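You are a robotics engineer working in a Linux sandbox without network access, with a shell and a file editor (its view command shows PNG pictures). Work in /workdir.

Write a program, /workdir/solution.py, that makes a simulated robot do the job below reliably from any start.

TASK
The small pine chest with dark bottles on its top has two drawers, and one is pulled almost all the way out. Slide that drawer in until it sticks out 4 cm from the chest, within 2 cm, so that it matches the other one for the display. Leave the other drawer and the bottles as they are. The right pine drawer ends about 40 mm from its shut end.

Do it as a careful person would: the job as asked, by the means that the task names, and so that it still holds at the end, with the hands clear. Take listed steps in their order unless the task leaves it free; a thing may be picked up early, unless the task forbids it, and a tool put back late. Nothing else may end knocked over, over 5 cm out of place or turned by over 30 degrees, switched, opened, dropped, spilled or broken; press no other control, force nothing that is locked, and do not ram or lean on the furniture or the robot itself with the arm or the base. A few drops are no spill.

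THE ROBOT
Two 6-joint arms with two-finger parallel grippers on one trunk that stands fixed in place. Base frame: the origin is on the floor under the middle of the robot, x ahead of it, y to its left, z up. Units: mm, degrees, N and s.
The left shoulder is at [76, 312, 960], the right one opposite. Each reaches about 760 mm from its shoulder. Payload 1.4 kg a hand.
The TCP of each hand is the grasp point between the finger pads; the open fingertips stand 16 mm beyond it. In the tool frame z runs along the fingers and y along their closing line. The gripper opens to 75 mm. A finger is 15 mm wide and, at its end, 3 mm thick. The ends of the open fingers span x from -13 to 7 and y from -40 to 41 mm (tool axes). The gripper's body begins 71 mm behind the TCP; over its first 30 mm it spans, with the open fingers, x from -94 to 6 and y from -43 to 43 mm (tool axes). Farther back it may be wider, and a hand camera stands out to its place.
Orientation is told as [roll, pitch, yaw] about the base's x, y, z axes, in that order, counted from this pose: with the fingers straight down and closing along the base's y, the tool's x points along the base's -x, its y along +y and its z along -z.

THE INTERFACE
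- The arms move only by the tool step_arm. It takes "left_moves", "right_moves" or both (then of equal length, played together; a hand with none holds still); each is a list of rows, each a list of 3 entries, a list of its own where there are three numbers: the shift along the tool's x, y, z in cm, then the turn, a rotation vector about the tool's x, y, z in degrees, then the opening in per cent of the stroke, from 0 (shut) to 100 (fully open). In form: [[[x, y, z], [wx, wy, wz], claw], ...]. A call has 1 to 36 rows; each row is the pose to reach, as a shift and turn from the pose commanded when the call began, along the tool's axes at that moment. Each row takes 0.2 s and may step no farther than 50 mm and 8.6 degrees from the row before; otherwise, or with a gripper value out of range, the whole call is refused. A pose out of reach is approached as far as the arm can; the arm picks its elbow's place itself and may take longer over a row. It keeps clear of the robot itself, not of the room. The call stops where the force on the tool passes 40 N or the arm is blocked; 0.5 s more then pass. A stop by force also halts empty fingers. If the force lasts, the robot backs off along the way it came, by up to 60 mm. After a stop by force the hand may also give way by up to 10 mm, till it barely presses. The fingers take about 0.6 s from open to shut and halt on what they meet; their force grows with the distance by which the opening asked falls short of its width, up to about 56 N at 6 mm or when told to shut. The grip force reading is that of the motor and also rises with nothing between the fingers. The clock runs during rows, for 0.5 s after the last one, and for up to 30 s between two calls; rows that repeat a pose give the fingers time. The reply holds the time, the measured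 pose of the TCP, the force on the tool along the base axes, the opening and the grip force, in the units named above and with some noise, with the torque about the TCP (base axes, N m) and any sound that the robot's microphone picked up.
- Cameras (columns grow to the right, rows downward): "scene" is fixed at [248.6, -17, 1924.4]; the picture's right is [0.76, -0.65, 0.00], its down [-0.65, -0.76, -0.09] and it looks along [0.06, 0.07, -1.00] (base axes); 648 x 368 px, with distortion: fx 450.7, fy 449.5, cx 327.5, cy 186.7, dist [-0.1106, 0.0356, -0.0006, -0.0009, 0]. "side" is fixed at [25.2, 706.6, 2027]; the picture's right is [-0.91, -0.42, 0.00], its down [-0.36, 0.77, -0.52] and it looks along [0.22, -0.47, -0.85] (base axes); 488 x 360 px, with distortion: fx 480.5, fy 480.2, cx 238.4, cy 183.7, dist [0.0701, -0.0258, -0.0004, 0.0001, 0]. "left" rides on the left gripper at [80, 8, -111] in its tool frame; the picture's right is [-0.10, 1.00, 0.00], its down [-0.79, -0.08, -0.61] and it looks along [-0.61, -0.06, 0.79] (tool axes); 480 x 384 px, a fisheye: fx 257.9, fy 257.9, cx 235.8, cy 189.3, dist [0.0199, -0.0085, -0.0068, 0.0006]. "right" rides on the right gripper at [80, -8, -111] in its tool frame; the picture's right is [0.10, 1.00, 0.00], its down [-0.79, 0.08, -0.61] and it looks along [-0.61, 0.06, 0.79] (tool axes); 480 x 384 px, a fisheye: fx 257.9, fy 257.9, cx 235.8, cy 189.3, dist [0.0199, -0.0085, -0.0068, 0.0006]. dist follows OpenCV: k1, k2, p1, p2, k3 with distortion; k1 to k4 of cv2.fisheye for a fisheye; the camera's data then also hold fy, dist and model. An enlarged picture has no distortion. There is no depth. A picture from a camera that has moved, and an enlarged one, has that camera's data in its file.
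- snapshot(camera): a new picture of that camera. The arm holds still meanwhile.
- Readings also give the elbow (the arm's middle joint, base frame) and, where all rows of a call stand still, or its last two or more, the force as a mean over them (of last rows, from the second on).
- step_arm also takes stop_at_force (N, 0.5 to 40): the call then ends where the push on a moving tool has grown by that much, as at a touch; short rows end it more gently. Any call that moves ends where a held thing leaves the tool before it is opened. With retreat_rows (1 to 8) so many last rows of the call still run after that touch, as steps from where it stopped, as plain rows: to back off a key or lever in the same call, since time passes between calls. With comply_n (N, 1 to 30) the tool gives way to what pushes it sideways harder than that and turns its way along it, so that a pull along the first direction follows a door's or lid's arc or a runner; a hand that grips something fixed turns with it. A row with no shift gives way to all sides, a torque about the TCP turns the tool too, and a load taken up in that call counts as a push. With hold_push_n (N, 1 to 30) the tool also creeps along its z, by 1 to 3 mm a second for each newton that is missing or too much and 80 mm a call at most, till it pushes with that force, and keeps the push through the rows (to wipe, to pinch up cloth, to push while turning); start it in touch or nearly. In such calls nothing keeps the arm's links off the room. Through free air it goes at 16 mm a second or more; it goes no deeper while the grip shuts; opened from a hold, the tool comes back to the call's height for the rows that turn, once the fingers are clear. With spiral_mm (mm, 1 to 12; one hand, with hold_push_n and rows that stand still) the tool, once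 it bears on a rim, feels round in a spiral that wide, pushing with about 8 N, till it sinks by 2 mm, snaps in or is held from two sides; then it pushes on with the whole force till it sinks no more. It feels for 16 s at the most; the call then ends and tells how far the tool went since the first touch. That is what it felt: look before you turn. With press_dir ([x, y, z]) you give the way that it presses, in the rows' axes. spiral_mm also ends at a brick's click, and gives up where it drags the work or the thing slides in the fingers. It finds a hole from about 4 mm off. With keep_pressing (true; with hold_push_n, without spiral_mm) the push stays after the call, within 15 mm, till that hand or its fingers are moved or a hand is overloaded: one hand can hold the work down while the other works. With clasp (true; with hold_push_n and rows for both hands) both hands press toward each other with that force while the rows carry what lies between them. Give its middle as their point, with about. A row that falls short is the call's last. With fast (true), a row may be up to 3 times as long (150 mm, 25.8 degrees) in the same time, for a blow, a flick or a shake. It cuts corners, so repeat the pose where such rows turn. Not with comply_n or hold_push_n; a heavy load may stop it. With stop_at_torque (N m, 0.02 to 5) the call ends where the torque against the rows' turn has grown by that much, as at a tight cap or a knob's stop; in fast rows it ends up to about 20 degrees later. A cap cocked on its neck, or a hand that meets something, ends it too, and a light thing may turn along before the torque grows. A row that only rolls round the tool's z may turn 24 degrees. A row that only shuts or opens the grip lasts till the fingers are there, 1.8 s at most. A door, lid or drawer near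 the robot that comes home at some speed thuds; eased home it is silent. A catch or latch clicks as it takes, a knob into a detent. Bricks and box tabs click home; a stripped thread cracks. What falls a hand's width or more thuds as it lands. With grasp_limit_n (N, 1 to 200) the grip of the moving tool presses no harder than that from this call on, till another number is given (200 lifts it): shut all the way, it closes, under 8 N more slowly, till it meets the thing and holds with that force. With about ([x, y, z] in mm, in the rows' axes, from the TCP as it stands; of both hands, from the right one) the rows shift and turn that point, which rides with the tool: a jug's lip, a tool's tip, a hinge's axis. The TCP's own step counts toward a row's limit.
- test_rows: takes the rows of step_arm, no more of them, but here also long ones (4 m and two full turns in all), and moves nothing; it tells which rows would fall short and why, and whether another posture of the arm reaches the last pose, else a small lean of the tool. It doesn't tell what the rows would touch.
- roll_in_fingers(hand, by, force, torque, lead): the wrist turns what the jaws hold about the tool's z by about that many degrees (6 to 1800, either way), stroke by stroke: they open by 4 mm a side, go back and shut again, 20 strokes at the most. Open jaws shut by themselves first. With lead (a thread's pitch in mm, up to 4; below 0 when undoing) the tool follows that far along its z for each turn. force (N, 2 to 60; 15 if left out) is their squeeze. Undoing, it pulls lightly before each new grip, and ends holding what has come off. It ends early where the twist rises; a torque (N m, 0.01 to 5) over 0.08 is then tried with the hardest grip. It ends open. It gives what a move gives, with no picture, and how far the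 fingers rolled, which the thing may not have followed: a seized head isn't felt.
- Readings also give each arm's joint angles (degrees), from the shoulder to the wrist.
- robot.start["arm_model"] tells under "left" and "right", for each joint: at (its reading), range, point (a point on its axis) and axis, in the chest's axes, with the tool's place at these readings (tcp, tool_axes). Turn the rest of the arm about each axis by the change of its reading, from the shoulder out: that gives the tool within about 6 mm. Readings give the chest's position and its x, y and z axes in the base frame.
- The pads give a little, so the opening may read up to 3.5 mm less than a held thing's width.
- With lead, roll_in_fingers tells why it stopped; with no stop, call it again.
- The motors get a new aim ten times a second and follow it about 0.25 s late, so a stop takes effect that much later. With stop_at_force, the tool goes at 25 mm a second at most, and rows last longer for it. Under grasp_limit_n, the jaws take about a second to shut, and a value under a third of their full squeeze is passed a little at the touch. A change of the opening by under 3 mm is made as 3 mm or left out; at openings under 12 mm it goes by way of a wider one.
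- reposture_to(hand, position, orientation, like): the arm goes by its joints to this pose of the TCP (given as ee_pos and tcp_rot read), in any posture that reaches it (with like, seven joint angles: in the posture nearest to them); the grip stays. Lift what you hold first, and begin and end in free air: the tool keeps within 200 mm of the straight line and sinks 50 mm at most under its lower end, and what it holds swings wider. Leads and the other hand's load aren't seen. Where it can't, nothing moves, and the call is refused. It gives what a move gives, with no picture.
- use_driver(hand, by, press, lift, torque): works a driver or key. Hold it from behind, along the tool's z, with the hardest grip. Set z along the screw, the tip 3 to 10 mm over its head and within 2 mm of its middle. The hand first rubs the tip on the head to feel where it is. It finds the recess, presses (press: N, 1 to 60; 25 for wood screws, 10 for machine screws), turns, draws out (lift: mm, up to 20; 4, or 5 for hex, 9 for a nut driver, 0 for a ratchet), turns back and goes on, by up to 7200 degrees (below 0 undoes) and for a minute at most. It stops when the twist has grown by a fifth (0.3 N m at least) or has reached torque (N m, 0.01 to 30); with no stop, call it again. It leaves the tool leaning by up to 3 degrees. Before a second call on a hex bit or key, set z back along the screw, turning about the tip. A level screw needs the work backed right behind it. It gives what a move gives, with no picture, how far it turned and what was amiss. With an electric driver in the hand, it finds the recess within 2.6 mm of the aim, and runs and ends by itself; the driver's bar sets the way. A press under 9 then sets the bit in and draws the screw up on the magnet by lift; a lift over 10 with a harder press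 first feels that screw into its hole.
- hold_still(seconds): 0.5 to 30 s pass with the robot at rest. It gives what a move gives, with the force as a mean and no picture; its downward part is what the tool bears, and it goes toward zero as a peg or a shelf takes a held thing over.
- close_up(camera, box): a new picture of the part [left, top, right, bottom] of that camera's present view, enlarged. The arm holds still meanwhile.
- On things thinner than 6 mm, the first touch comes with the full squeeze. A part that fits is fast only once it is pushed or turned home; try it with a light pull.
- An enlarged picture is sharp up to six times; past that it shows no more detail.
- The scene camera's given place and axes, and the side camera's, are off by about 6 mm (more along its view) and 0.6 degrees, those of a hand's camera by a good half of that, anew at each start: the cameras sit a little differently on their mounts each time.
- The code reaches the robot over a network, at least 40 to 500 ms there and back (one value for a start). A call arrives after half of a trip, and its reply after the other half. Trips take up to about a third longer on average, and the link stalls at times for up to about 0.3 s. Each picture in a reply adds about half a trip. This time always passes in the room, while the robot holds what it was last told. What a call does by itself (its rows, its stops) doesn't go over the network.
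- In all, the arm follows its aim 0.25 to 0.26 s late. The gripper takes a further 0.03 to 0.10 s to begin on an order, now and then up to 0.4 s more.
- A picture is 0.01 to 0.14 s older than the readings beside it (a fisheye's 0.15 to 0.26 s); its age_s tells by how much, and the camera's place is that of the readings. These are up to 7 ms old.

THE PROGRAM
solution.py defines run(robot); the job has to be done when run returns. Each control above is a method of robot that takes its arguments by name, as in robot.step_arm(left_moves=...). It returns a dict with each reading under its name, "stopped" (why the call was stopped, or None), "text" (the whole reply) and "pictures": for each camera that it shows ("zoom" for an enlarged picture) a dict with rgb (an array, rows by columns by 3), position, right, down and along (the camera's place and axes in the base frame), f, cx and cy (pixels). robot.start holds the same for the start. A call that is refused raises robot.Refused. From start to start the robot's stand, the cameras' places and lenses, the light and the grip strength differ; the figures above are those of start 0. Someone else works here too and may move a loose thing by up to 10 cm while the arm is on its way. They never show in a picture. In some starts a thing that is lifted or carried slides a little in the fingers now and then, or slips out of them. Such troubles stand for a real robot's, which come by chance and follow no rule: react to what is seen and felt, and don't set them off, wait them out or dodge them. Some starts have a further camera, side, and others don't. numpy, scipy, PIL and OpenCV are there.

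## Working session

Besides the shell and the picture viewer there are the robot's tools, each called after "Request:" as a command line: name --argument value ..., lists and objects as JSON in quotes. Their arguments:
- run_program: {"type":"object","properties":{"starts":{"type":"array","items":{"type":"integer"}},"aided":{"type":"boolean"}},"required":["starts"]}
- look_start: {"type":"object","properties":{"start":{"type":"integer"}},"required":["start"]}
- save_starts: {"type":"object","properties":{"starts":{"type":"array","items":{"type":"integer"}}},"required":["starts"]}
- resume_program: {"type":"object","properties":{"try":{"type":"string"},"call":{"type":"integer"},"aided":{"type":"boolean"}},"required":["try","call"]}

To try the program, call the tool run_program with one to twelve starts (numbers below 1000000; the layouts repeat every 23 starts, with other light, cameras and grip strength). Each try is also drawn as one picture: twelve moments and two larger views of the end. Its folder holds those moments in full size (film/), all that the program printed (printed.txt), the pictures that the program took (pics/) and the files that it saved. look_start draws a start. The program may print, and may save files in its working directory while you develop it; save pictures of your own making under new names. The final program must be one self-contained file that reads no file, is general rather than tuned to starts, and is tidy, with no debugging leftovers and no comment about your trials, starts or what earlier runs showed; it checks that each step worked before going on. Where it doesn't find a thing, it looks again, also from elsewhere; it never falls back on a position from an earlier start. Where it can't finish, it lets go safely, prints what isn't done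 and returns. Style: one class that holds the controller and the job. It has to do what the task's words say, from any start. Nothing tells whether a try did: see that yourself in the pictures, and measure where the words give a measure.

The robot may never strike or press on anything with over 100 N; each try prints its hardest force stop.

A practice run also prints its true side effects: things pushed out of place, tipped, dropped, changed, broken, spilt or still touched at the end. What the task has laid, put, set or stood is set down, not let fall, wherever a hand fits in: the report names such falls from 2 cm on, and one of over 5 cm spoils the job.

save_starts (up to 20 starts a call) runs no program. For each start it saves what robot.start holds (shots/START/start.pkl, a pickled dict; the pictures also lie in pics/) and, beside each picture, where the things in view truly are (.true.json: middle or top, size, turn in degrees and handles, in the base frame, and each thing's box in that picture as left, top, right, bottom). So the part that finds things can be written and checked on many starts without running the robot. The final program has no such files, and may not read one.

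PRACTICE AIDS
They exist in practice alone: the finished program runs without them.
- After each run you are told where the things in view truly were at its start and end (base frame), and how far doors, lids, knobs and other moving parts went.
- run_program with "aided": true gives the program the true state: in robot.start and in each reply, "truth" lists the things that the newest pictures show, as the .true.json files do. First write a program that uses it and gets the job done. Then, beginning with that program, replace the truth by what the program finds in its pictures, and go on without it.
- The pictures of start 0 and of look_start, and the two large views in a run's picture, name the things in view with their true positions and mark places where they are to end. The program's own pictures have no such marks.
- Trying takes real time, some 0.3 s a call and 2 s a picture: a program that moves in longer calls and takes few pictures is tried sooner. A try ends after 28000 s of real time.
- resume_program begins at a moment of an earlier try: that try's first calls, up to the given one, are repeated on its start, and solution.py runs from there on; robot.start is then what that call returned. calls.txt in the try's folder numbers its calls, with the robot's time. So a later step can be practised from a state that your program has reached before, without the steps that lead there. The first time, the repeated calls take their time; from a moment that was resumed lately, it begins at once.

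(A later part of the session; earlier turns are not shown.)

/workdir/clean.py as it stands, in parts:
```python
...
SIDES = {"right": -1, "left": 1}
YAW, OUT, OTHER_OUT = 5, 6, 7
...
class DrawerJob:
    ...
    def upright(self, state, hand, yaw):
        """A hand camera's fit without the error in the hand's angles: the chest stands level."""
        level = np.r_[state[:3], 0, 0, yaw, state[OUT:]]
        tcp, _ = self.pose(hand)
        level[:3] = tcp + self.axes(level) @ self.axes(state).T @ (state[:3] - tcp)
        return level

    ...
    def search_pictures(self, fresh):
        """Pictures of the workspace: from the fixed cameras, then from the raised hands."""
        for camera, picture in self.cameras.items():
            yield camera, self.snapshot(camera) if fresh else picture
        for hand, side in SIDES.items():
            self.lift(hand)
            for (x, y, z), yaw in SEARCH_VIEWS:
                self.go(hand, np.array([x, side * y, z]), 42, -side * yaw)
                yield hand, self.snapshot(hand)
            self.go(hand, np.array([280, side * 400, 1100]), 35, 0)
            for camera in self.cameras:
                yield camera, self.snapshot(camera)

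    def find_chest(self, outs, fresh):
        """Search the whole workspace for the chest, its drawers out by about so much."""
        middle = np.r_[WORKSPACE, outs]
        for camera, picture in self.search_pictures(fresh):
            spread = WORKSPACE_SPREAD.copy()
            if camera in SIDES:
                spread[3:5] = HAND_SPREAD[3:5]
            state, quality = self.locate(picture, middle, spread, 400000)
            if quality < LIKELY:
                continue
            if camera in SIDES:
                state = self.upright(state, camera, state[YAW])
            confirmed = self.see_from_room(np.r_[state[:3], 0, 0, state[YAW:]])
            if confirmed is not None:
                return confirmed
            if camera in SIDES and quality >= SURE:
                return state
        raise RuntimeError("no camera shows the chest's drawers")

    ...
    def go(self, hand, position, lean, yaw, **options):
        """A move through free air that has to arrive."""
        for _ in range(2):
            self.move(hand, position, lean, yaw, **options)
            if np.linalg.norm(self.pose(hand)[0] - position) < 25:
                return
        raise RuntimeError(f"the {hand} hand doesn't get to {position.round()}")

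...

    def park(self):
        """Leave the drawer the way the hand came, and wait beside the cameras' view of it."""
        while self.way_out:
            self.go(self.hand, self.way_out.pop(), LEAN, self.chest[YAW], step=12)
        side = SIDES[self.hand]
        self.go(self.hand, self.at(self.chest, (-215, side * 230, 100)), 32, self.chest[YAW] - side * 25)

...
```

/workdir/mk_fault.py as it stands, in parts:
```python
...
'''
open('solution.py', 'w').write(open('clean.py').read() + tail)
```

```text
truly, parts that move: right pine drawer slides from 0 (shut) to 100 (open) mm: 90 at the start, 40.8 to 90 on the way, 40.8 at the end; kitchen scale tare button slides from 0 (shut) to 2 (open) mm: -0 at the start, -0 to -0 on the way, -0 at the end; left pine drawer slides from 0 (shut) to 100 (open) mm: 43 at the start, 43 to 43 on the way, 43 at the end
2 25 -> [298.3, -267.6, 1050.2] [-2.1, 1.0, -3.0] j4 63.6 59.8 
  fit raw [  65.   29. 1891.] [541.6  53.6 954.1   0.1  -0.    0.2  89.1  41.5] 0.81 true 90.0
  fit zoom [  65.   29. 1891.] [542.7  53.2 952.1   0.1  -0.2   0.4  90.3  42.4] 0.85 true 90.0
  fit zoom [  68.  694. 1573.] [549.3  64.  974.    0.2  -0.1   0.9  92.1  42.5] 0.34 true 90.0
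  move right [ 373.1  -11.  1042.1] 41 0 -> [371.7, -13.3, 1042.6] [-2.8, -4.3, -1.8] j4 57.0 59.8 
  fit hand [ 238.  -22. 1073.] [543.2  61.1 973.1  -7.2  -1.7   5.7  90.2  42.5] 0.72 true 90.0
  move right [395.5 -20.4 937.6] 50 0 -> [395.2, -17.4, 942.4] [-0.2, 0.3, 2.1] j4 20.7 59.8 
  move right [474.1 -19.9 937.6] 50 0 -> [467.9, -19.4, 936.9] [-4.7, -3.2, -0.4] j4 19.2 59.8 
  move right [480.  -19.8 937.6] 50 0 -> [474.8, -19.9, 936.3] [-4.3, -3.5, -0.3] j4 19.2 59.8 
  move right [395.5 -20.4 937.6] 50 0 -> [397.5, -18.5, 935.8] [3.5, 2.8, 0.5] j4 19.5 59.8 
  move right [ 373.1  -11.  1042.1] 50 0 -> [374.0, -11.7, 1033.8] [0.2, -1.5, -2.6] j4 45.2 59.8 
  move right [ 329.3 -178.3 1052.1] 32 25 -> [330.9, -176.7, 1050.8] [-1.9, 0.0, -1.4] j4 57.8 59.8 
  fit zoom [  65.   29. 1891.] [542.4  53.1 952.   -0.   -0.2   0.3  56.7  42.3] 0.88 true 56.9
  fit zoom [  68.  694. 1573.] [542.7  73.1 982.8   0.3  -0.6   0.4  56.9  42.6] 0.38 true 56.9
  leads {'hand': np.float64(14.296653011371944)}
The drawer sticks out 57 mm.
  move right [ 372.7  -10.7 1042. ] 41 0 -> [371.6, -13.5, 1043.3] [-2.5, -5.3, -2.5] j4 57.2 59.8 
  fit hand [ 238.  -22. 1073.] [542.   59.9 973.5  -6.9  -2.    5.7  56.5  42.5] 0.8 true 56.9
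  move right [427.4 -21.3 936.7] 50 0 -> [426.1, -19.3, 942.8] [0.0, 0.6, 2.1] j4 19.1 59.8 
  move right [491.1 -21.  936.7] 50 0 -> [485.6, -20.4, 936.4] [-5.0, -2.5, -0.5] j4 19.2 59.8 
  move right [495.3 -21.  936.7] 50 0 -> [490.3, -19.8, 937.2] [-4.2, -2.3, -0.8] j4 19.3 59.8 
  move right [427.4 -21.3 936.7] 50 0 -> [430.2, -20.8, 934.4] [3.4, 2.7, 0.3] j4 18.2 59.8 
  move right [ 372.7  -10.7 1042. ] 50 0 -> [374.1, -11.4, 1033.6] [0.9, -1.0, -2.2] j4 45.3 59.8 
  move right [ 328.5 -177.9 1052. ] 32 25 -> [330.8, -177.7, 1051.0] [-1.1, 1.8, -0.7] j4 57.8 59.8 
  fit zoom [  65.   29. 1891.] [542.3  53.1 952.1  -0.   -0.2   0.2  40.7  42.3] 0.89 true 40.8
  fit zoom [  68.  694. 1573.] [561.8  47.1 958.9  -0.7  -0.5  -0.6  42.8  44.1] 0.41 true 40.8
  leads {'hand': np.float64(13.137101274238637)}
The drawer sticks out 41 mm.
Done: the right drawer sticks out 41 mm, the left one 42 mm.

start 14: the program ran to its end; ended at 57 s after 24 calls; force stops 0; side effects: none; picture: runs/007_start14/film.png
truly, at the start (base frame, mm): right pine drawer middle [514.0, -13.0, 927.0], slid to 90.0 (shut 0.0, open 100.0); kitchen scale tare button middle [324.0, -290.0, 899.0], slid to -0.0 (shut 0.0, open 2.0); kitchen scale middle [410.0, -235.0, 889.0], turned -90.0 degrees; wooden card holder middle [559.0, -38.0, 1005.0], turned -72.0 degrees; handwritten sign card middle [559.0, -38.0, 1028.0], turned -72.0 degrees; dropper bottle middle [618.0, -61.0, 1030.0], turned -85.0 degrees
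truly, at the end (base frame, mm): right pine drawer middle [562.0, -13.0, 927.0], slid to 42.4 (shut 0.0, open 100.0); kitchen scale middle [410.0, -235.0, 889.0], turned -90.0 degrees; kitchen scale tare button middle [324.0, -290.0, 899.0], slid to -0.0 (shut 0.0, open 2.0); handwritten sign card middle [559.0, -38.0, 1028.0], turned -72.0 degrees; wooden card holder middle [559.0, -38.0, 1005.0], turned -72.0 degrees; dropper cap middle [600.0, -29.0, 1051.0], turned -141.0 degrees; dropper cap middle [618.0, -61.0, 1051.0], turned -85.0 degrees; dropper bottle middle [600.0, -29.0, 1030.0], turned -141.0 degrees; dropper bottle middle [618.0, -61.0, 1030.0], turned -85.0 degrees; mist cap middle [616.0, 20.0, 1075.0], turned -78.0 degrees; dropper cap middle [653.0, -51.0, 1051.0], turned -142.0 degrees; dropper cap middle [643.0, -16.0, 1051.0], turned -146.0 degrees; mist bottle middle [616.0, 20.0, 1030.0], turned -78.0 degrees; dropper bottle middle [653.0, -51.0, 1030.0], turned -142.0 degrees; dropper bottle middle [643.0, -16.0, 1030.0], turned -146.0 degrees; dropper cap middle [598.0, 70.0, 1062.0], turned -87.0 degrees
truly, parts that move: right pine drawer slides from 0 (shut) to 100 (open) mm: 90 at the start, 42.4 to 90 on the way, 42.4 at the end; kitchen scale tare button slides from 0 (shut) to 2 (open) mm: -0 at the start, -0 to -0 on the way, -0 at the end; left pine drawer slides from 0 (shut) to 100 (open) mm: 43 at the start, 43 to 43 on the way, 43 at the end
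4  89.8  42.2] 0.81 true 90.0
  fit zoom [ 110. -594. 1657.] [544.5  63.7 971.1   0.3  -0.3   0.1  90.4  44.2] 0.76 true 90.0
  move right [ 381.3 -409.6 1010. ] 10 0 -> [380.5, -409.5, 1005.3] [2.5, 0.4, -1.6] j4 75.7 60.0 
  move right [ 341.5 -173.7 1078.2] 32 25 -> [338.3, -174.2, 1072.8] [-1.4, 0.0, -1.6] j4 64.0 60.0 
The drawer sticks out 90 mm.
  move right [ 385.5   -6.5 1068.2] 41 0 -> [385.2, -8.0, 1069.4] [-2.3, -4.7, -3.5] j4 64.6 60.0 
  fit hand [ 252.  -18. 1100.] [555.2  34.6 949.8  -2.5   3.5  -1.   89.4  42.3] 0.74 true 90.0
  move right [410.2 -30.5 924.4] 50 0 -> [408.9, -27.9, 928.5] [-3.0, -0.9, 0.3] j4 15.7 60.0 
  move right [489.3 -30.  924.4] 50 0 -> [484.2, -31.1, 924.3] [-5.9, -2.4, 0.0] j4 16.1 60.0 
  move right [493.2 -30.  924.4] 50 0 -> [489.4, -30.6, 925.4] [-5.1, -2.4, -0.3] j4 16.2 60.0 
  move right [410.2 -30.5 924.4] 50 0 -> [412.8, -27.8, 922.9] [3.5, 4.2, 0.2] j4 14.7 60.0 
  move right [ 385.5   -6.5 1068.2] 50 0 -> [385.4, -8.0, 1068.9] [-1.5, -4.5, -3.2] j4 51.0 60.0 
  move right [ 341.5 -173.7 1078.2] 32 25 -> [343.8, -172.1, 1076.0] [0.3, 2.6, 0.1] j4 63.3 60.0 
  fit zoom [ 142.   15. 1922.] [554.9  57.6 978.2  -0.2  -1.1   0.4  49.   41.9] 0.86 true 49.4
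  fit zoom [ 110. -594. 1657.] [542.3  59.5 974.1  -0.4  -0.5  -0.8  47.7  43.3] 0.0 true 49.4
  leads {'hand': np.float64(21.685531688328144)}
The drawer sticks out 49 mm.
  move right [ 385.4   -6.7 1068.2] 41 0 -> [385.0, -7.2, 1069.9] [-3.0, -5.5, -2.7] j4 64.0 60.0 
  fit hand [ 252.  -18. 1100.] [554.1  34.1 950.2  -2.4   2.7  -1.   48.6  41.6] 0.84 true 49.4
  move right [448.4 -30.8 922.2] 50 0 -> [448.2, -29.5, 927.3] [0.6, 1.1, 2.4] j4 14.3 60.0 
  move right [495.8 -30.5 922.2] 50 0 -> [491.8, -31.1, 922.9] [-4.9, -2.4, -0.2] j4 15.4 60.0 
  move right [499.6 -30.4 922.2] 50 0 -> [496.0, -30.0, 923.8] [-5.7, -2.4, 0.5] j4 15.5 60.0 
  move right [448.4 -30.8 922.2] 50 0 -> [450.2, -29.7, 918.2] [4.3, 2.5, 0.1] j4 14.0 60.0 
  move right [ 385.4   -6.7 1068.2] 50 0 -> [385.7, -6.2, 1065.9] [-0.2, -2.1, -2.1] j4 50.8 60.0 
  move right [ 341.7 -174.  1078.2] 32 25 -> [344.0, -172.9, 1078.1] [-1.6, -0.4, -3.4] j4 63.4 60.0 
  fit zoom [ 142.   15. 1922.] [554.7  57.5 978.7  -0.2  -1.1   0.4  41.9  42. ] 0.86 true 42.4
  fit zoom [ 110. -594. 1657.] [545.9  66.  968.5   0.5  -0.7  -0.   42.1  43.5] 0.52 true 42.4
  leads {'hand': np.float64(19.412235005234336)}
The drawer sticks out 42 mm.
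Done: the right drawer sticks out 42 mm, the left one 42 mm.
```

View /workdir/runs/007_start12/film.png

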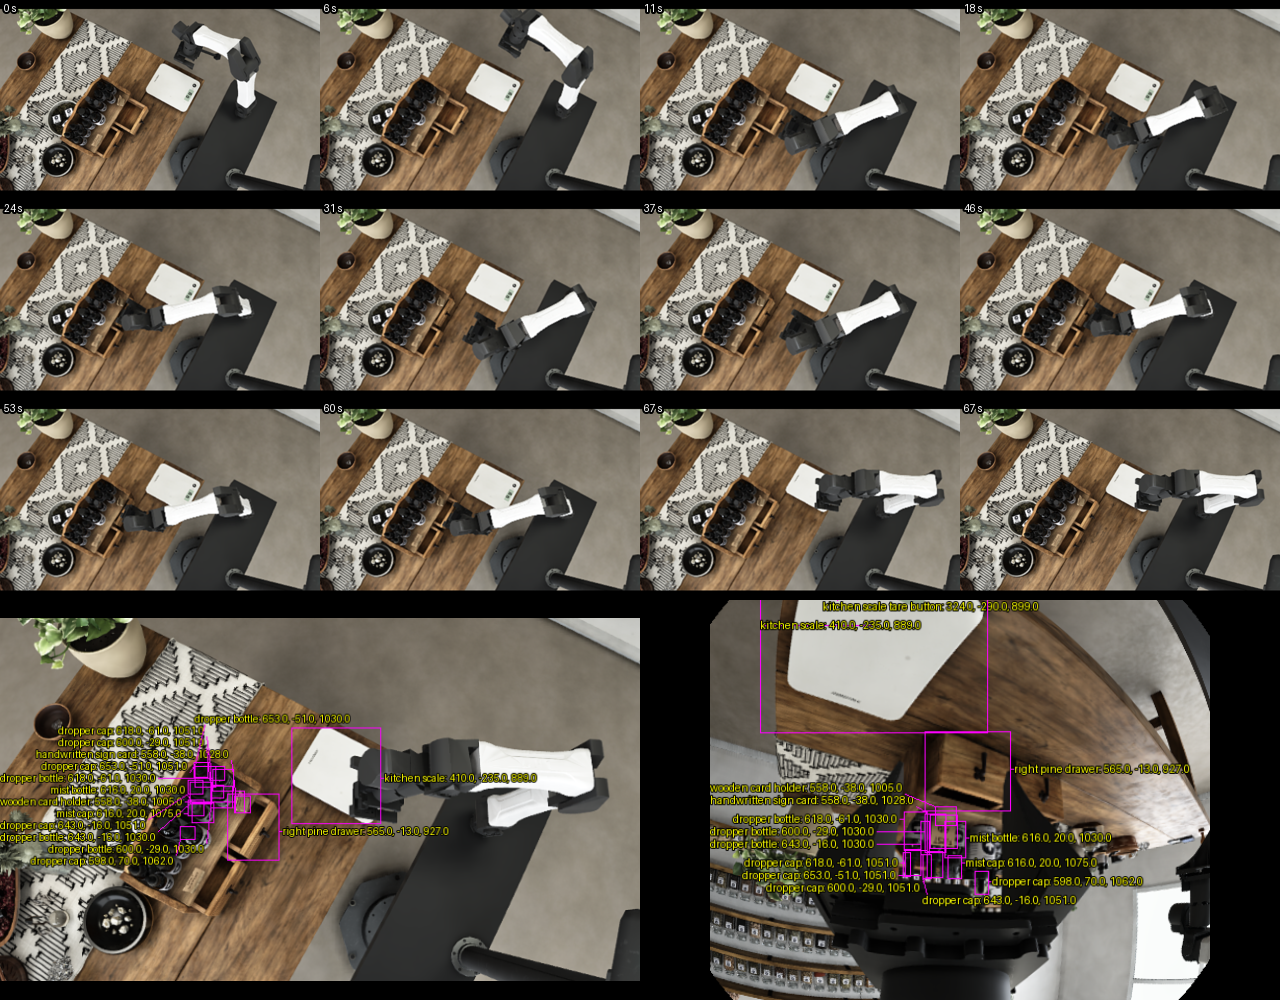

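View /workdir/runs/007_start3/film.png

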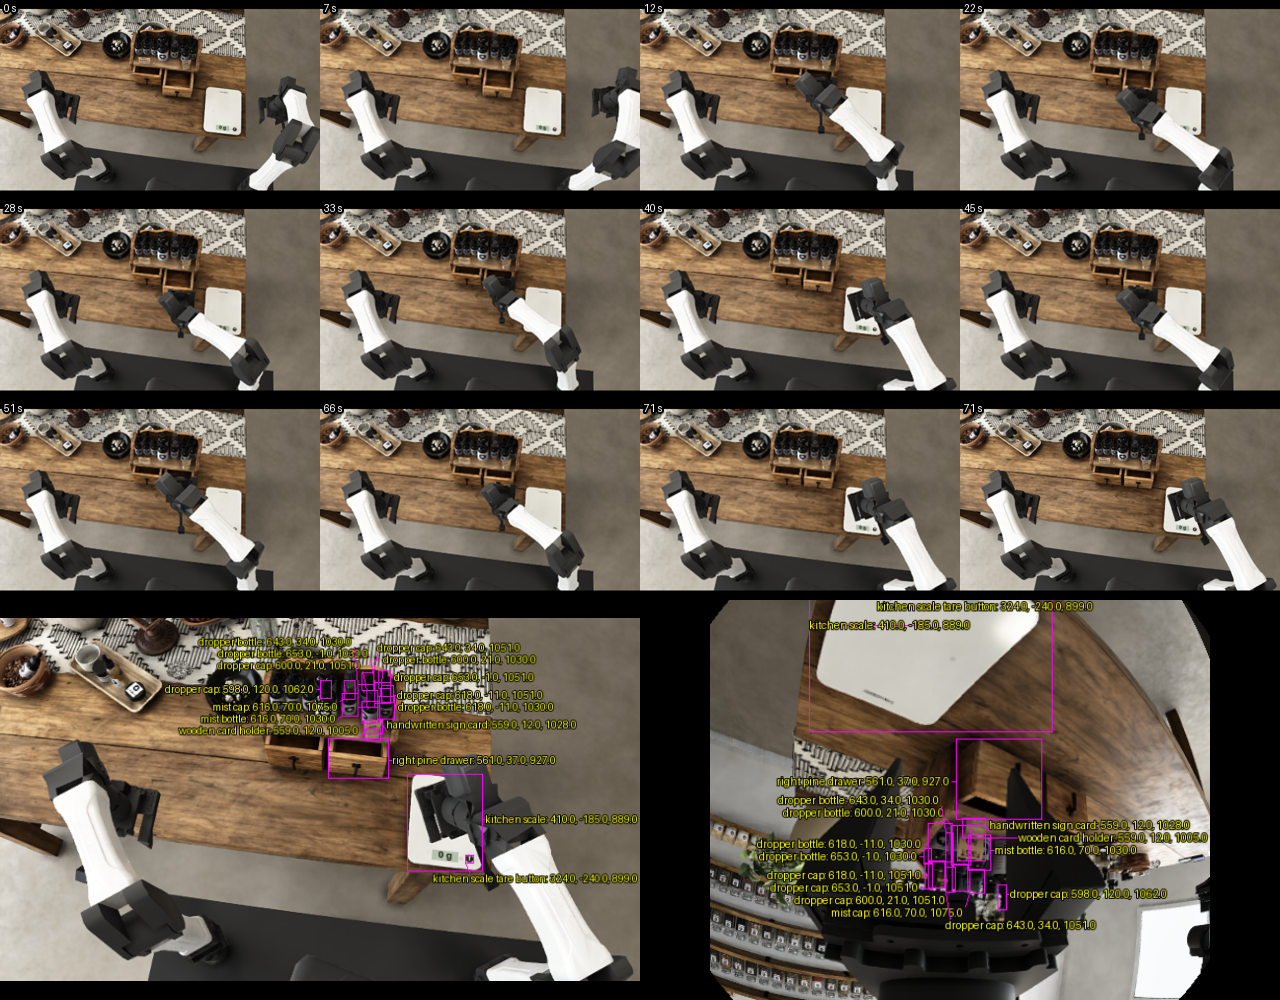

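```bash
cd /workdir && head -32 runs/007_start11/printed.txt | cut -c1-220; echo; head -24 runs/007_start13/printed.txt | cut -c1-220; echo; head -16 runs/007_start0/printed.txt | cut -c1-220; echo; head -14 runs/007_start4/printed.txt | cut -c1-220; ls runs/007_start12 runs/007_start12/film
```

```text
MODE ['dark']
  fit raw [  15.   46. 1872.] [531.4  71.2 891.5  -0.1   0.    2.8  89.9  39.4] 0.0 true 90.0
  move right [ 375.5 -408.6 1010. ] 10 0 -> [376.1, -408.5, 1004.2] [-5.5, 1.7, -5.3] j4 75.2 60.0 
  move right [ 300. -250. 1130.] 42 0 -> [300.9, -249.6, 1128.1] [-0.1, -1.2, -2.8] j4 68.7 60.0 
  fit hand [ 168. -259. 1157.] [533.3  59.9 939.9  -2.5   1.9   1.9  87.9  42.5] 0.78 true 90.0
  fit zoom [  15.   46. 1872.] [526.9  56.1 952.3  -0.2   0.2   1.3  58.4  42.5] 0.0 true 90.0
  move right [ 331.7 -169.4 1061.1] 32 27 -> [330.0, -170.7, 1065.4] [-0.9, -0.2, 2.4] j4 60.9 60.0 
The drawer sticks out 88 mm.
  move right [ 371.2   -1.  1051.1] 41 2 -> [369.6, -2.9, 1052.7] [-3.2, -4.9, -3.7] j4 59.6 60.0 
  fit hand [ 237.  -15. 1083.] [550.8  52.  961.4  -3.7   0.7   1.9  87.8  42.6] 0.77 true 90.0
  move right [404.4 -20.4 928.8] 50 2 -> [404.7, -17.3, 933.5] [0.4, 1.5, 1.6] j4 16.8 60.0 
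  move right [479.9 -17.9 928.8] 50 2 -> [476.6, -18.2, 928.8] [-4.2, -2.1, -1.0] j4 16.7 60.0 
  move right [483.5 -17.8 928.8] 50 2 -> [480.0, -18.1, 929.5] [-5.5, -3.9, -1.8] j4 16.8 60.0 
  move right [404.4 -20.4 928.8] 50 2 -> [407.2, -16.8, 926.0] [3.1, 3.3, -0.6] j4 15.8 60.0 
  move right [ 371.2   -1.  1051.1] 50 2 -> [373.3, -1.5, 1048.1] [-1.2, -4.4, -3.6] j4 47.1 60.0 
  move right [ 331.7 -169.4 1061.1] 32 27 -> [336.2, -169.4, 1061.2] [1.4, 1.0, 1.5] j4 59.6 60.0 
  fit zoom [  15.   46. 1872.] [552.7  66.4 954.3  -0.1   0.    2.7  28.9  42.5] 0.0 true 53.5
  move right [ 371.2   -1.  1051.1] 41 2 -> [368.8, -3.6, 1051.7] [-1.3, -4.3, -4.7] j4 59.7 60.0 
  fit hand [ 236.  -16. 1082.] [550.3  51.4 961.9  -3.7  -0.5   1.7  50.8  42.2] 0.84 true 53.5
  move right [ 331.7 -169.4 1061.1] 32 27 -> [335.1, -167.4, 1063.4] [3.2, 1.5, 1.5] j4 60.1 60.0 
  leads {'hand': np.float64(21.431254852942306)}
The drawer sticks out 51 mm.
  move right [ 381.4  -10.9 1053.8] 41 2 -> [382.6, -10.4, 1054.2] [-2.8, -6.4, -5.4] j4 58.7 60.0 
  fit hand [ 250.  -23. 1085.] [548.8  51.8 961.7  -3.7  -0.7   1.9  51.1  41.9] 0.85 true 53.5
  move right [436.9 -19.2 925.5] 50 2 -> [436.6, -16.6, 932.1] [0.5, 3.5, 2.4] j4 15.6 60.0 
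  move right [486.5 -17.5 925.5] 50 2 -> [482.9, -16.3, 926.4] [-4.3, -2.6, -1.4] j4 16.2 60.0 
  move right [489.8 -17.4 925.5] 50 2 -> [486.5, -16.9, 927.4] [-4.9, -3.0, -0.7] j4 16.3 60.0 
  move right [436.9 -19.2 925.5] 50 2 -> [439.2, -19.4, 922.0] [2.2, 1.8, 0.5] j4 15.0 60.0 
  move right [ 381.4  -10.9 1053.8] 50 2 -> [382.7, -10.8, 1045.9] [0.1, -0.3, -2.5] j4 46.0 60.0 
  move right [ 341.9 -179.2 1063.8] 32 27 -> [344.3, -180.0, 1059.5] [0.2, 1.2, -1.1] j4 60.1 60.0 
  fit zoom [  15.   46. 1872.] [548.6  50.8 984.    0.   -0.    2.2  25.4  42.1] 0.0 true 47.0
  move right [ 381.4  -10.9 1053.8] 41 2 -> [380.8, -12.3, 1054.9] [-1.2, -1.9, -0.4] j4 58.6 60.0 

MODE ['moved']
  fit raw [  65.   29. 1891.] [541.6  53.7 954.4   0.    0.    0.3  89.3  41.4] 0.81 true 90.0
  fit zoom [  65.   29. 1891.] [542.6  53.2 952.3   0.1  -0.2   0.4  90.3  42.4] 0.85 true 90.0
  fit zoom [  68.  694. 1573.] [549.3  64.5 974.5   0.2  -0.2   0.7  91.9  42.6] 0.34 true 90.0
  move right [ 377.7 -408.4 1010. ] 10 0 -> [376.5, -409.2, 1002.9] [3.8, -1.7, -0.2] j4 75.2 59.8 
  move right [ 299.1 -268.2 1052.3] 32 25 -> [299.8, -270.0, 1053.0] [1.7, -1.9, 2.5] j4 64.6 59.8 
The drawer sticks out 90 mm.
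  move right [ 343.  -100.9 1042.3] 41 0 -> [340.0, -103.8, 1040.1] [-1.8, -3.5, -2.0] j4 52.3 59.8 
  fit hand [ 207. -113. 1072.] [487.9 -94.3 977.6  -4.4  -6.1   5.5  93.6  38.5] 0.0 true 90.0
  move right [ 333.1 -111.  1007.3] 50 0 -> [334.9, -109.2, 1007.6] [2.9, 2.5, 2.0] j4 35.1 59.8 
  fit hand [ 198. -117. 1018.] [492.8 -90.  980.6  -6.7  -7.2   7.   91.6  44. ] 0.0 true 90.0
  move right [ 299.1 -268.2 1052.3] 32 25 -> [299.3, -267.8, 1050.1] [0.2, 0.8, -1.3] j4 63.6 59.8 
  fit zoom [  65.   29. 1891.] [530.1 -20.3 978.9   0.8  -0.7   0.3  87.3  43.7] 0.32 true 90.0
  fit zoom [  68.  694. 1573.] [539.9  -9.8 920.3   1.2  -0.   -0.1  45.1  45.8] 0.16 true 90.0
  move right [ 343.  -100.9 1042.3] 41 0 -> [341.0, -102.5, 1040.3] [-1.7, -4.1, -3.4] j4 52.2 59.8 
  fit hand [ 208. -111. 1072.] [498.3 -91.3 977.7  -5.7  -2.    6.6 123.6  42.4] 0.0 true 90.0
  move right [ 333.1 -111.  1007.3] 50 0 -> [333.1, -109.8, 1006.6] [2.9, 2.7, 1.9] j4 34.7 59.8 
  fit hand [ 197. -118. 1017.] [538.5 -20.9 975.   -7.    4.5   3.  109.2  42.7] 0.0 true 90.0
  move right [ 299.1 -268.2 1052.3] 32 25 -> [298.3, -267.6, 1050.2] [-2.1, 1.0, -3.0] j4 63.6 59.8 
  fit raw [  65.   29. 1891.] [541.6  53.6 954.1   0.1  -0.    0.2  89.1  41.5] 0.81 true 90.0
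  fit zoom [  65.   29. 1891.] [542.7  53.2 952.1   0.1  -0.2   0.4  90.3  42.4] 0.85 true 90.0
  fit zoom [  68.  694. 1573.] [549.3  64.  974.    0.2  -0.1   0.9  92.1  42.5] 0.34 true 90.0
  move right [ 373.1  -11.  1042.1] 41 0 -> [371.7, -13.3, 1042.6] [-2.8, -4.3, -1.8] j4 57.0 59.8 
  fit hand [ 238.  -22. 1073.] [543.2  61.1 973.1  -7.2  -1.7   5.7  90.2  42.5] 0.72 true 90.0

MODE ['dark']
  fit raw [ 249.  -17. 1924.] [562.1  39.  988.1   0.1   0.  -18.   94.4  40.5] 0.0 true 90.0
  move right [ 379.4 -406.9 1010. ] 10 0 -> [379.5, -405.7, 1003.5] [-0.6, 0.5, -2.0] j4 75.4 60.0 
  move right [ 300. -250. 1130.] 42 0 -> [299.7, -252.2, 1130.9] [1.7, 1.4, 5.3] j4 69.3 60.0 
  fit hand [ 166. -259. 1159.] [ 555.9  125.4 1017.8    3.4   -3.1   -1.3   85.7   40.7] 0.72 true 90.0
  fit zoom [ 249.  -17. 1924.] [536.3 104.2 975.9  -0.1  -0.2  -1.1  55.5  41.3] 0.0 true 90.0
  move right [ 329.1 -107.9 1081.7] 32 24 -> [329.1, -109.9, 1081.9] [0.5, -0.9, -0.9] j4 65.1 60.0 
The drawer sticks out 86 mm.
  move right [ 377.8   58.  1071.7] 41 -1 -> [377.7, 57.6, 1074.6] [-2.6, -5.9, -4.0] j4 80.9 60.0 
  fit hand [ 245.   52. 1105.] [545.2 124.9 986.1   4.4  -1.5  -0.9  86.3  40.5] 0.76 true 90.0
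  move right [393.3  46.9 938.9] 50 -1 -> [392.7, 47.9, 935.5] [1.5, 3.7, -0.2] j4 31.5 60.0 
  move right [467.5  45.2 938.9] 50 -1 -> [463.7, 46.4, 940.6] [-3.5, -3.7, -0.1] j4 30.3 60.0 
  move right [470.8  45.2 938.9] 50 -1 -> [466.4, 46.7, 940.6] [-5.0, -4.4, -0.8] j4 30.4 60.0 
  move right [393.3  46.9 938.9] 50 -1 -> [396.2, 47.5, 934.0] [2.4, 3.3, -0.2] j4 30.8 60.0 
  move right [ 377.8   58.  1071.7] 50 -1 -> [377.8, 55.6, 1072.6] [-1.8, -6.0, -3.2] j4 64.6 60.0 
  move right [ 329.1 -107.9 1081.7] 32 24 -> [331.5, -104.5, 1083.3] [0.1, 0.6, -0.6] j4 64.6 60.0 

MODE ['dark']
  fit raw [ 532.  165. 1798.] [475.1   6.3 857.8  -0.    0.    6.9  93.5  38.5] 0.0 true 90.0
  move right [ 303.3 -299.9 1010. ] 10 0 -> [304.2, -300.5, 1006.6] [-2.6, 0.4, -3.9] j4 73.2 60.0 
  move right [ 300. -250. 1130.] 42 0 -> [299.1, -250.2, 1126.3] [-0.9, -1.7, -5.0] j4 69.2 60.0 
  fit hand [ 166. -258. 1156.] [580.4  53.  931.6  -3.5   2.2   0.7  84.   39.2] 0.72 true 90.0
  fit zoom [ 532.  165. 1798.] [587.8  60.6 945.   -0.1  -0.1   1.8  86.5  39.2] 0.0 true 90.0
  move right [ 375.4 -168.7 1061.5] 32 26 -> [372.2, -172.0, 1058.9] [-4.2, -3.0, -4.4] j4 59.5 60.0 
The drawer sticks out 84 mm.
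  move right [ 418.3   -1.2 1051.5] 41 1 -> [417.0, -2.9, 1052.1] [-3.8, -4.3, -3.5] j4 60.5 60.0 
  fit hand [ 284.  -13. 1083.] [597.3  48.2 962.3  -4.8   0.8   1.1  84.   39.6] 0.73 true 90.0
  move right [453.7 -20.7 931.1] 50 1 -> [452.0, -17.3, 936.7] [0.0, 0.8, 1.9] j4 17.9 60.0 
  move right [527.4 -19.8 931.1] 50 1 -> [522.7, -19.1, 931.6] [-4.8, -3.7, -1.2] j4 20.1 60.0 
  move right [530.4 -19.8 931.1] 50 1 -> [525.7, -18.6, 931.2] [-4.3, -2.2, -1.2] j4 20.3 60.0 
  move right [453.7 -20.7 931.1] 50 1 -> [455.3, -21.7, 927.1] [4.6, 4.0, 0.2] j4 17.4 60.0 
runs/007_start12:
calls.txt
film
film.png
log.pkl
pics
printed.txt
solution.py

runs/007_start12/film:
00_0s.png
01_6s.png
02_11s.png
03_18s.png
04_24s.png
05_31s.png
06_37s.png
07_46s.png
08_53s.png
09_60s.png
10_67s.png
11_67s.png
```

```bash
cd /workdir && python - <<'EOF'
from PIL import Image
import glob
fs=sorted(glob.glob('runs/007_start12/film/*.png'))
print(Image.open(fs[0]).size)
W=Image.new('RGB',(1320,880))
for i,k in enumerate([0,4,7,8,9,11]):
    im=Image.open(fs[k]).convert('RGB'); w,h=im.size
    s=w/648
    W.paste(im.crop((int(140*s),int(130*s),int(360*s),int(350*s))).resize((440,440),Image.LANCZOS),(440*(i%3),440*(i//3)))
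W.save('/tmp/c12.png')
EOF
cat runs/007_start12/calls.txt | cut -c1-160
```

```text
(640, 400)
1 3.0 s close_up
2 3.7 s close_up
3 5.9 s step_arm
4 8.9 s step_arm
5 11.0 s step_arm
6 11.1 s snapshot
7 17.9 s step_arm
8 24.2 s step_arm
9 25.1 s step_arm
10 27.9 s step_arm
11 31.0 s step_arm
12 33.1 s step_arm
13 33.2 s close_up
14 33.9 s close_up
15 37.0 s step_arm
16 37.0 s snapshot
17 45.5 s step_arm
18 47.9 s step_arm
19 53.2 s step_arm
20 55.4 s step_arm
21 56.7 s step_arm
22 59.7 s step_arm
23 60.6 s step_arm
24 64.4 s step_arm
25 66.5 s step_arm
26 66.5 s close_up
27 67.1 s close_up
```

View /tmp/c12.png

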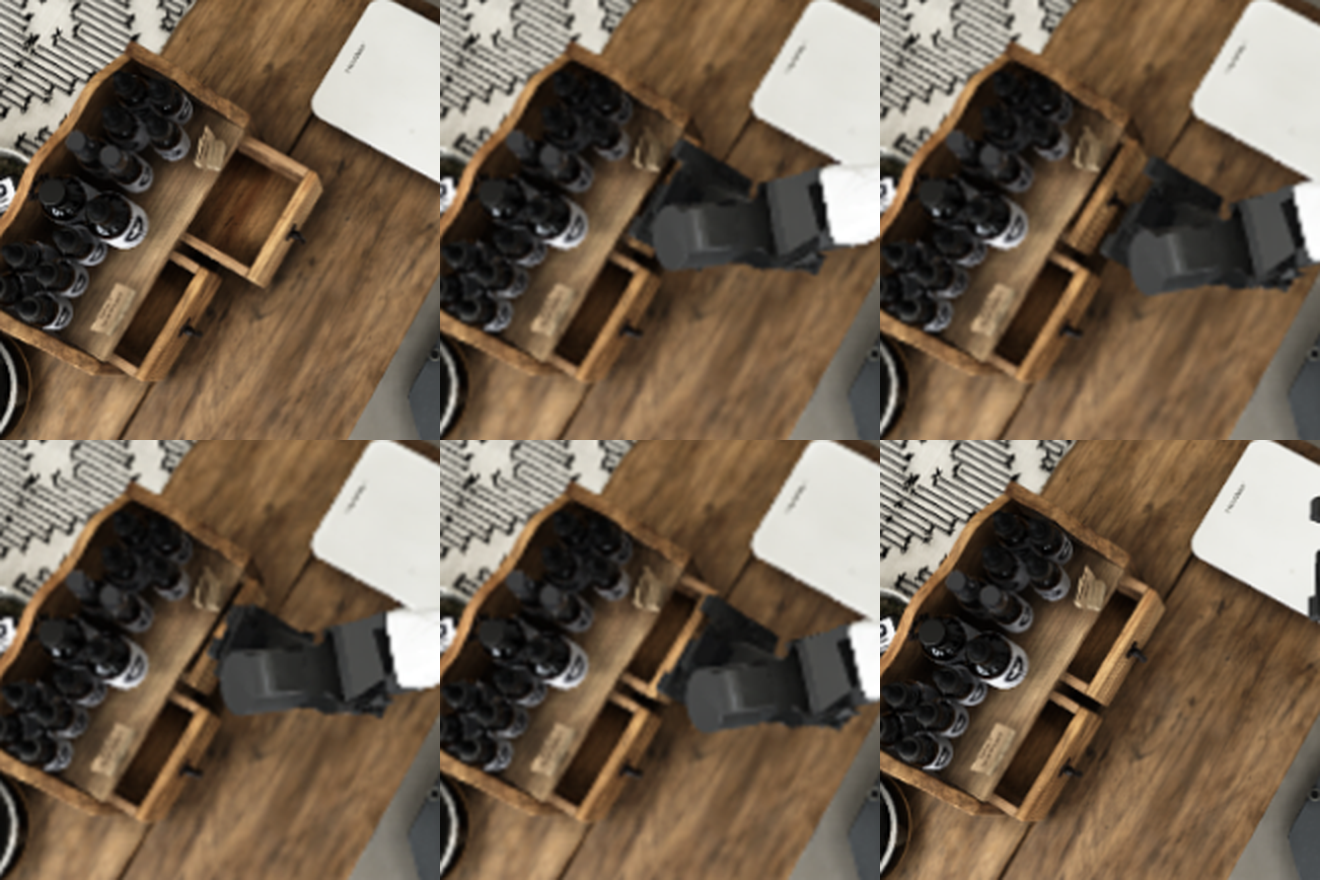

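```bash
cd /workdir && python - <<'EOF'
s=open('clean.py').read()
def rep(a,b):
    global s
    assert s.count(a)==1,(a,s.count(a))
    s=s.replace(a,b)
rep("""            self.go(hand, np.array([280, side * 400, 1100]), 35, 0)
""","""            self.stow(hand)
""")
rep("""                state = self.upright(state, camera, state[YAW])
""","""                state = self.upright(state, camera, state[YAW])
                self.stow(camera)
""")
rep("""    def park(self):
""","""    def stow(self, hand):
        \"\"\"Take a raised hand aside, out of the other's way and the cameras' view.\"\"\"
        self.go(hand, np.array([280, SIDES[hand] * 400, 1100]), 35, 0)

    def park(self):
""")
open('clean.py','w').write(s)
EOF
python mk_fault.py 15=dark 16=dark+blind && python -m pyflakes clean.py; awk '{ if (length($0)>m) m=length($0) } END {print m}' clean.py
```

```text
114
python3.13: No module named pyflakes
```

Request:
run_program --starts '[15,16]' --aided true

```text
start 15: the program ran to its end; ended at 76 s after 29 calls; force stops 0; side effects: none; picture: runs/008_start15/film.png
truly, at the start (base frame, mm): right pine drawer middle [514.0, -13.0, 927.0], slid to 90.0 (shut 0.0, open 100.0); kitchen scale tare button middle [324.0, -290.0, 899.0], slid to -0.0 (shut 0.0, open 2.0); kitchen scale middle [410.0, -235.0, 889.0], turned -90.0 degrees; wooden card holder middle [559.0, -38.0, 1005.0], turned -72.0 degrees; handwritten sign card middle [559.0, -38.0, 1028.0], turned -72.0 degrees; dropper bottle middle [618.0, -61.0, 1030.0], turned -85.0 degrees
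truly, at the end (base frame, mm): right pine drawer middle [558.0, -13.0, 927.0], slid to 46.2 (shut 0.0, open 100.0); kitchen scale tare button middle [324.0, -290.0, 899.0], slid to -0.0 (shut 0.0, open 2.0); kitchen scale middle [410.0, -235.0, 889.0], turned -90.0 degrees; handwritten sign card middle [559.0, -38.0, 1028.0], turned -72.0 degrees; wooden card holder middle [559.0, -38.0, 1005.0], turned -72.0 degrees; dropper cap middle [600.0, -29.0, 1051.0], turned -141.0 degrees; dropper bottle middle [600.0, -29.0, 1030.0], turned -141.0 degrees; dropper cap middle [618.0, -61.0, 1051.0], turned -85.0 degrees; dropper bottle middle [618.0, -61.0, 1030.0], turned -85.0 degrees; mist cap middle [616.0, 20.0, 1075.0], turned -78.0 degrees; mist bottle middle [616.0, 20.0, 1030.0], turned -78.0 degrees; dropper cap middle [653.0, -51.0, 1051.0], turned -142.0 degrees; dropper cap middle [643.0, -16.0, 1051.0], turned -146.0 degrees; dropper bottle middle [653.0, -51.0, 1030.0], turned -142.0 degrees; dropper bottle middle [643.0, -16.0, 1030.0], turned -146.0 degrees; dropper cap middle [598.0, 70.0, 1062.0], turned -87.0 degrees
truly, parts that move: right pine drawer slides from 0 (shut) to 100 (open) mm: 90 at the start, 46.2 to 90 on the way, 46.2 at the end; kitchen scale tare button slides from 0 (shut) to 2 (open) mm: -0 at the start, -0 to -0 on the way, -0 at the end; left pine drawer slides from 0 (shut) to 100 (open) mm: 43 at the start, 43 to 43 on the way, 43 at the end
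-1.9, -1.6] j4 64.5 59.9 
The drawer sticks out 86 mm.
  move right [ 381.7   -2.9 1068.5] 41 -4 -> [382.3, -4.1, 1070.9] [-2.5, -4.8, -3.3] j4 68.9 59.9 
  fit hand [ 248.   -3. 1101.] [543.5  61.5 992.7   3.6  -3.   -3.5  86.2  39.9] 0.81 true 90.0
  move right [386.4  -7.7 942. ] 50 -4 -> [386.6, -7.5, 943.6] [0.7, 1.2, 1.5] j4 27.7 59.9 
  move right [460.1 -12.5 942. ] 50 -4 -> [454.4, -13.1, 943.0] [-4.9, -3.0, -0.9] j4 25.0 59.9 
  move right [466.  -12.9 942. ] 50 -4 -> [460.6, -13.1, 941.7] [-3.5, -3.3, 0.0] j4 24.9 59.9 
  move right [386.4  -7.7 942. ] 50 -4 -> [389.6, -6.4, 938.9] [3.6, 4.3, 0.4] j4 26.9 59.9 
  move right [ 381.7   -2.9 1068.5] 50 -4 -> [381.4, -4.9, 1068.8] [-0.3, -3.6, -2.5] j4 56.3 59.9 
  move right [ 325.9 -166.6 1078.5] 32 21 -> [328.4, -164.5, 1080.1] [2.3, 2.1, 2.9] j4 63.8 59.9 
  fit zoom [  48.   37. 1885.] [544.4  63.7 988.8   0.1  -0.   -4.5  88.7  39.5] 0.0 true 68.1
  move right [ 381.7   -2.9 1068.5] 41 -4 -> [382.0, -5.1, 1070.8] [-2.1, -4.4, -3.3] j4 69.2 59.9 
  fit hand [ 248.   -4. 1102.] [543.4  61.5 993.    3.5  -3.4  -3.8  64.4  39.7] 0.82 true 68.1
  move right [ 325.9 -166.6 1078.5] 32 21 -> [328.3, -165.0, 1080.9] [1.4, 1.1, 0.9] j4 64.2 59.9 
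  leads {'hand': np.float64(7.22926723408586)}
The drawer sticks out 64 mm.
  move right [ 364.3    4.6 1069.3] 41 -4 -> [362.7, 1.9, 1071.0] [-1.6, -5.1, -2.8] j4 69.9 59.9 
  fit hand [ 229.    2. 1101.] [543.   60.5 992.7   3.6  -3.5  -3.9  64.4  39.9] 0.82 true 68.1
  move right [406.5  -9.  939.9] 50 -4 -> [403.3, -6.1, 945.0] [-0.2, 0.5, 1.3] j4 25.9 59.9 
  move right [486.8 -14.2 939.9] 50 -4 -> [482.0, -14.4, 941.1] [-7.7, -5.8, -1.8] j4 24.0 59.9 
  move right [406.5  -9.  939.9] 50 -4 -> [409.2, -8.0, 937.0] [4.6, 5.0, -1.1] j4 24.8 59.9 
  move right [ 364.3    4.6 1069.3] 50 -4 -> [363.8, 4.3, 1067.0] [-1.0, -3.2, -1.8] j4 59.0 59.9 
  move right [ 308.5 -159.1 1079.3] 32 21 -> [310.3, -156.0, 1078.5] [1.9, 2.1, 2.4] j4 64.6 59.9 
  fit zoom [  48.   37. 1885.] [532.3  74.4 981.2   0.2   0.   -3.3  76.7  39.6] 0.0 true 46.2
  move right [ 364.3    4.6 1069.3] 41 -4 -> [363.5, 3.0, 1070.6] [-2.2, -5.4, -4.1] j4 70.5 59.9 
  fit hand [ 230.    4. 1102.] [543.1  60.4 993.    3.7  -3.8  -3.6  44.   40.1] 0.83 true 46.2
  move right [ 308.5 -159.1 1079.3] 32 21 -> [311.9, -156.8, 1080.4] [1.9, 2.2, 1.6] j4 64.8 59.9 
  leads {'hand': np.float64(4.740743745705505)}
The drawer sticks out 44 mm.
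Done: the right drawer sticks out 44 mm, the left one 40 mm.

start 16: the program ran to its end; ended at 36 s after 13 calls; force stops 0; side effects: none; picture: runs/008_start16/film.png
truly, at the start (base frame, mm): right pine drawer middle [514.0, -13.0, 927.0], slid to 90.0 (shut 0.0, open 100.0); kitchen scale tare button middle [324.0, -290.0, 899.0], slid to -0.0 (shut 0.0, open 2.0); kitchen scale middle [410.0, -235.0, 889.0], turned -90.0 degrees; wooden card holder middle [559.0, -38.0, 1005.0], turned -72.0 degrees; handwritten sign card middle [559.0, -38.0, 1028.0], turned -72.0 degrees; dropper bottle middle [618.0, -61.0, 1030.0], turned -85.0 degrees; wooden card holder middle [557.0, 148.0, 997.0], turned -88.0 degrees; handwritten sign card middle [560.0, 148.0, 1014.0], turned -88.0 degrees
truly, at the end (base frame, mm): right pine drawer middle [514.0, -13.0, 927.0], slid to 90.0 (shut 0.0, open 100.0); kitchen scale tare button middle [324.0, -290.0, 899.0], slid to -0.0 (shut 0.0, open 2.0); kitchen scale middle [410.0, -235.0, 889.0], turned -90.0 degrees; handwritten sign card middle [560.0, 148.0, 1014.0], turned -88.0 degrees; wooden card holder middle [557.0, 148.0, 997.0], turned -88.0 degrees; dropper cap middle [613.0, 182.0, 1051.0], turned -85.0 degrees; dropper bottle middle [613.0, 182.0, 1030.0], turned -85.0 degrees; left pine drawer middle [561.0, 133.0, 927.0], slid to 43.0 (shut 0.0, open 100.0); dropper cap middle [616.0, 145.0, 1051.0], turned -85.0 degrees; dropper bottle middle [616.0, 145.0, 1030.0], turned -85.0 degrees; dropper cap middle [653.0, 182.0, 1051.0], turned -161.0 degrees; dropper bottle middle [653.0, 182.0, 1030.0], turned -161.0 degrees; copal resin lump middle [669.0, 332.0, 907.0], turned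 -44.0 degrees; dropper cap middle [617.0, 108.0, 1051.0], turned -90.0 degrees; copal resin lump middle [674.0, 307.0, 909.0], turned -9.0 degrees
truly, parts that move: right pine drawer slides from 0 (shut) to 100 (open) mm: 90 at the start, 90 to 90 on the way, 90 at the end; kitchen scale tare button slides from 0 (shut) to 2 (open) mm: -0 at the start, -0 to -0 on the way, -0 at the end; left pine drawer slides from 0 (shut) to 100 (open) mm: 43 at the start, 43 to 43 on the way, 43 at the end
MODE ['dark', 'blind']
  fit raw [  85.   24. 1897.] [566.1 222.5 945.7   0.    0.1   4.7  91.9  39.5] 0.0 true 90.0
  move right [ 377.9 -409.  1010. ] 10 0 -> [377.8, -408.3, 1004.9] [-0.2, 0.8, -2.0] j4 75.6 59.8 
  move right [ 300. -250. 1130.] 42 0 -> [300.2, -249.0, 1127.2] [0.9, -0.4, -3.0] j4 69.1 59.8 
  fit hand [ 166. -258. 1156.] [509.6   6.1 924.7   0.7   0.4  -0.8  86.8  40.1] 0.0 true 90.0
  move right [ 320. -100. 1130.] 42 10 -> [316.1, -101.3, 1128.1] [-1.0, -2.9, -4.0] j4 69.1 59.8 
  fit hand [ 185. -133. 1158.] [753.9  43.5 849.7   0.1  -1.7  11.3  85.8  39.7] 0.0 true 90.0
  move right [ 280 -400 1100] 35 0 -> [279.0, -399.2, 1100.4] [-0.3, 2.6, -3.0] j4 73.2 59.8 
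  fit raw [  85.   24. 1897.] [540.6 128.  974.8  -0.1  -0.1  -0.2 101.4  37.7] 0.0 true 90.0
  move left [ 300.  250. 1130.] 42 0 -> [298.6, 249.7, 1127.8] [0.8, 1.4, 0.9] j4 69.2 59.8 
  fit hand [ 166.  259. 1159.] [593.5 365.4 957.5  -0.7   1.6  -1.1  87.3  39.3] 0.0 true 90.0
  move left [ 320.  100. 1130.] 42 -10 -> [317.6, 102.0, 1127.4] [-1.5, 3.2, -3.2] j4 68.3 59.8 
  fit hand [ 188.  135. 1159.] [ 462.  -146.3  883.9    0.1    0.9   -5.3   90.7   39. ] 0.0 true 90.0
  move left [ 280  400 1100] 35 0 -> [280.9, 400.6, 1098.1] [0.1, -2.0, -3.1] j4 72.8 59.8 
  fit raw [  85.   24. 1897.] [630.5 -16.4 979.2  -0.   -0.   19.6  99.8  38.1] 0.0 true 90.0
Not done: the drawer isn't confirmed at 40 mm, as no camera shows the chest's drawers.
```

```bash
cd /workdir && cp clean.py solution.py && grep -n -i "truth\|pickle\|open(" solution.py; python -c "
import solution
for n in (1012,1013,1014,1038,1039,1040,1064,1065,1066,1090,1091,1093): print(n, n%23, end='; ')"
```

```text
1012 0; 1013 1; 1014 2; 1038 3; 1039 4; 1040 5; 1064 6; 1065 7; 1066 8; 1090 9; 1091 10; 1093 12; 
```

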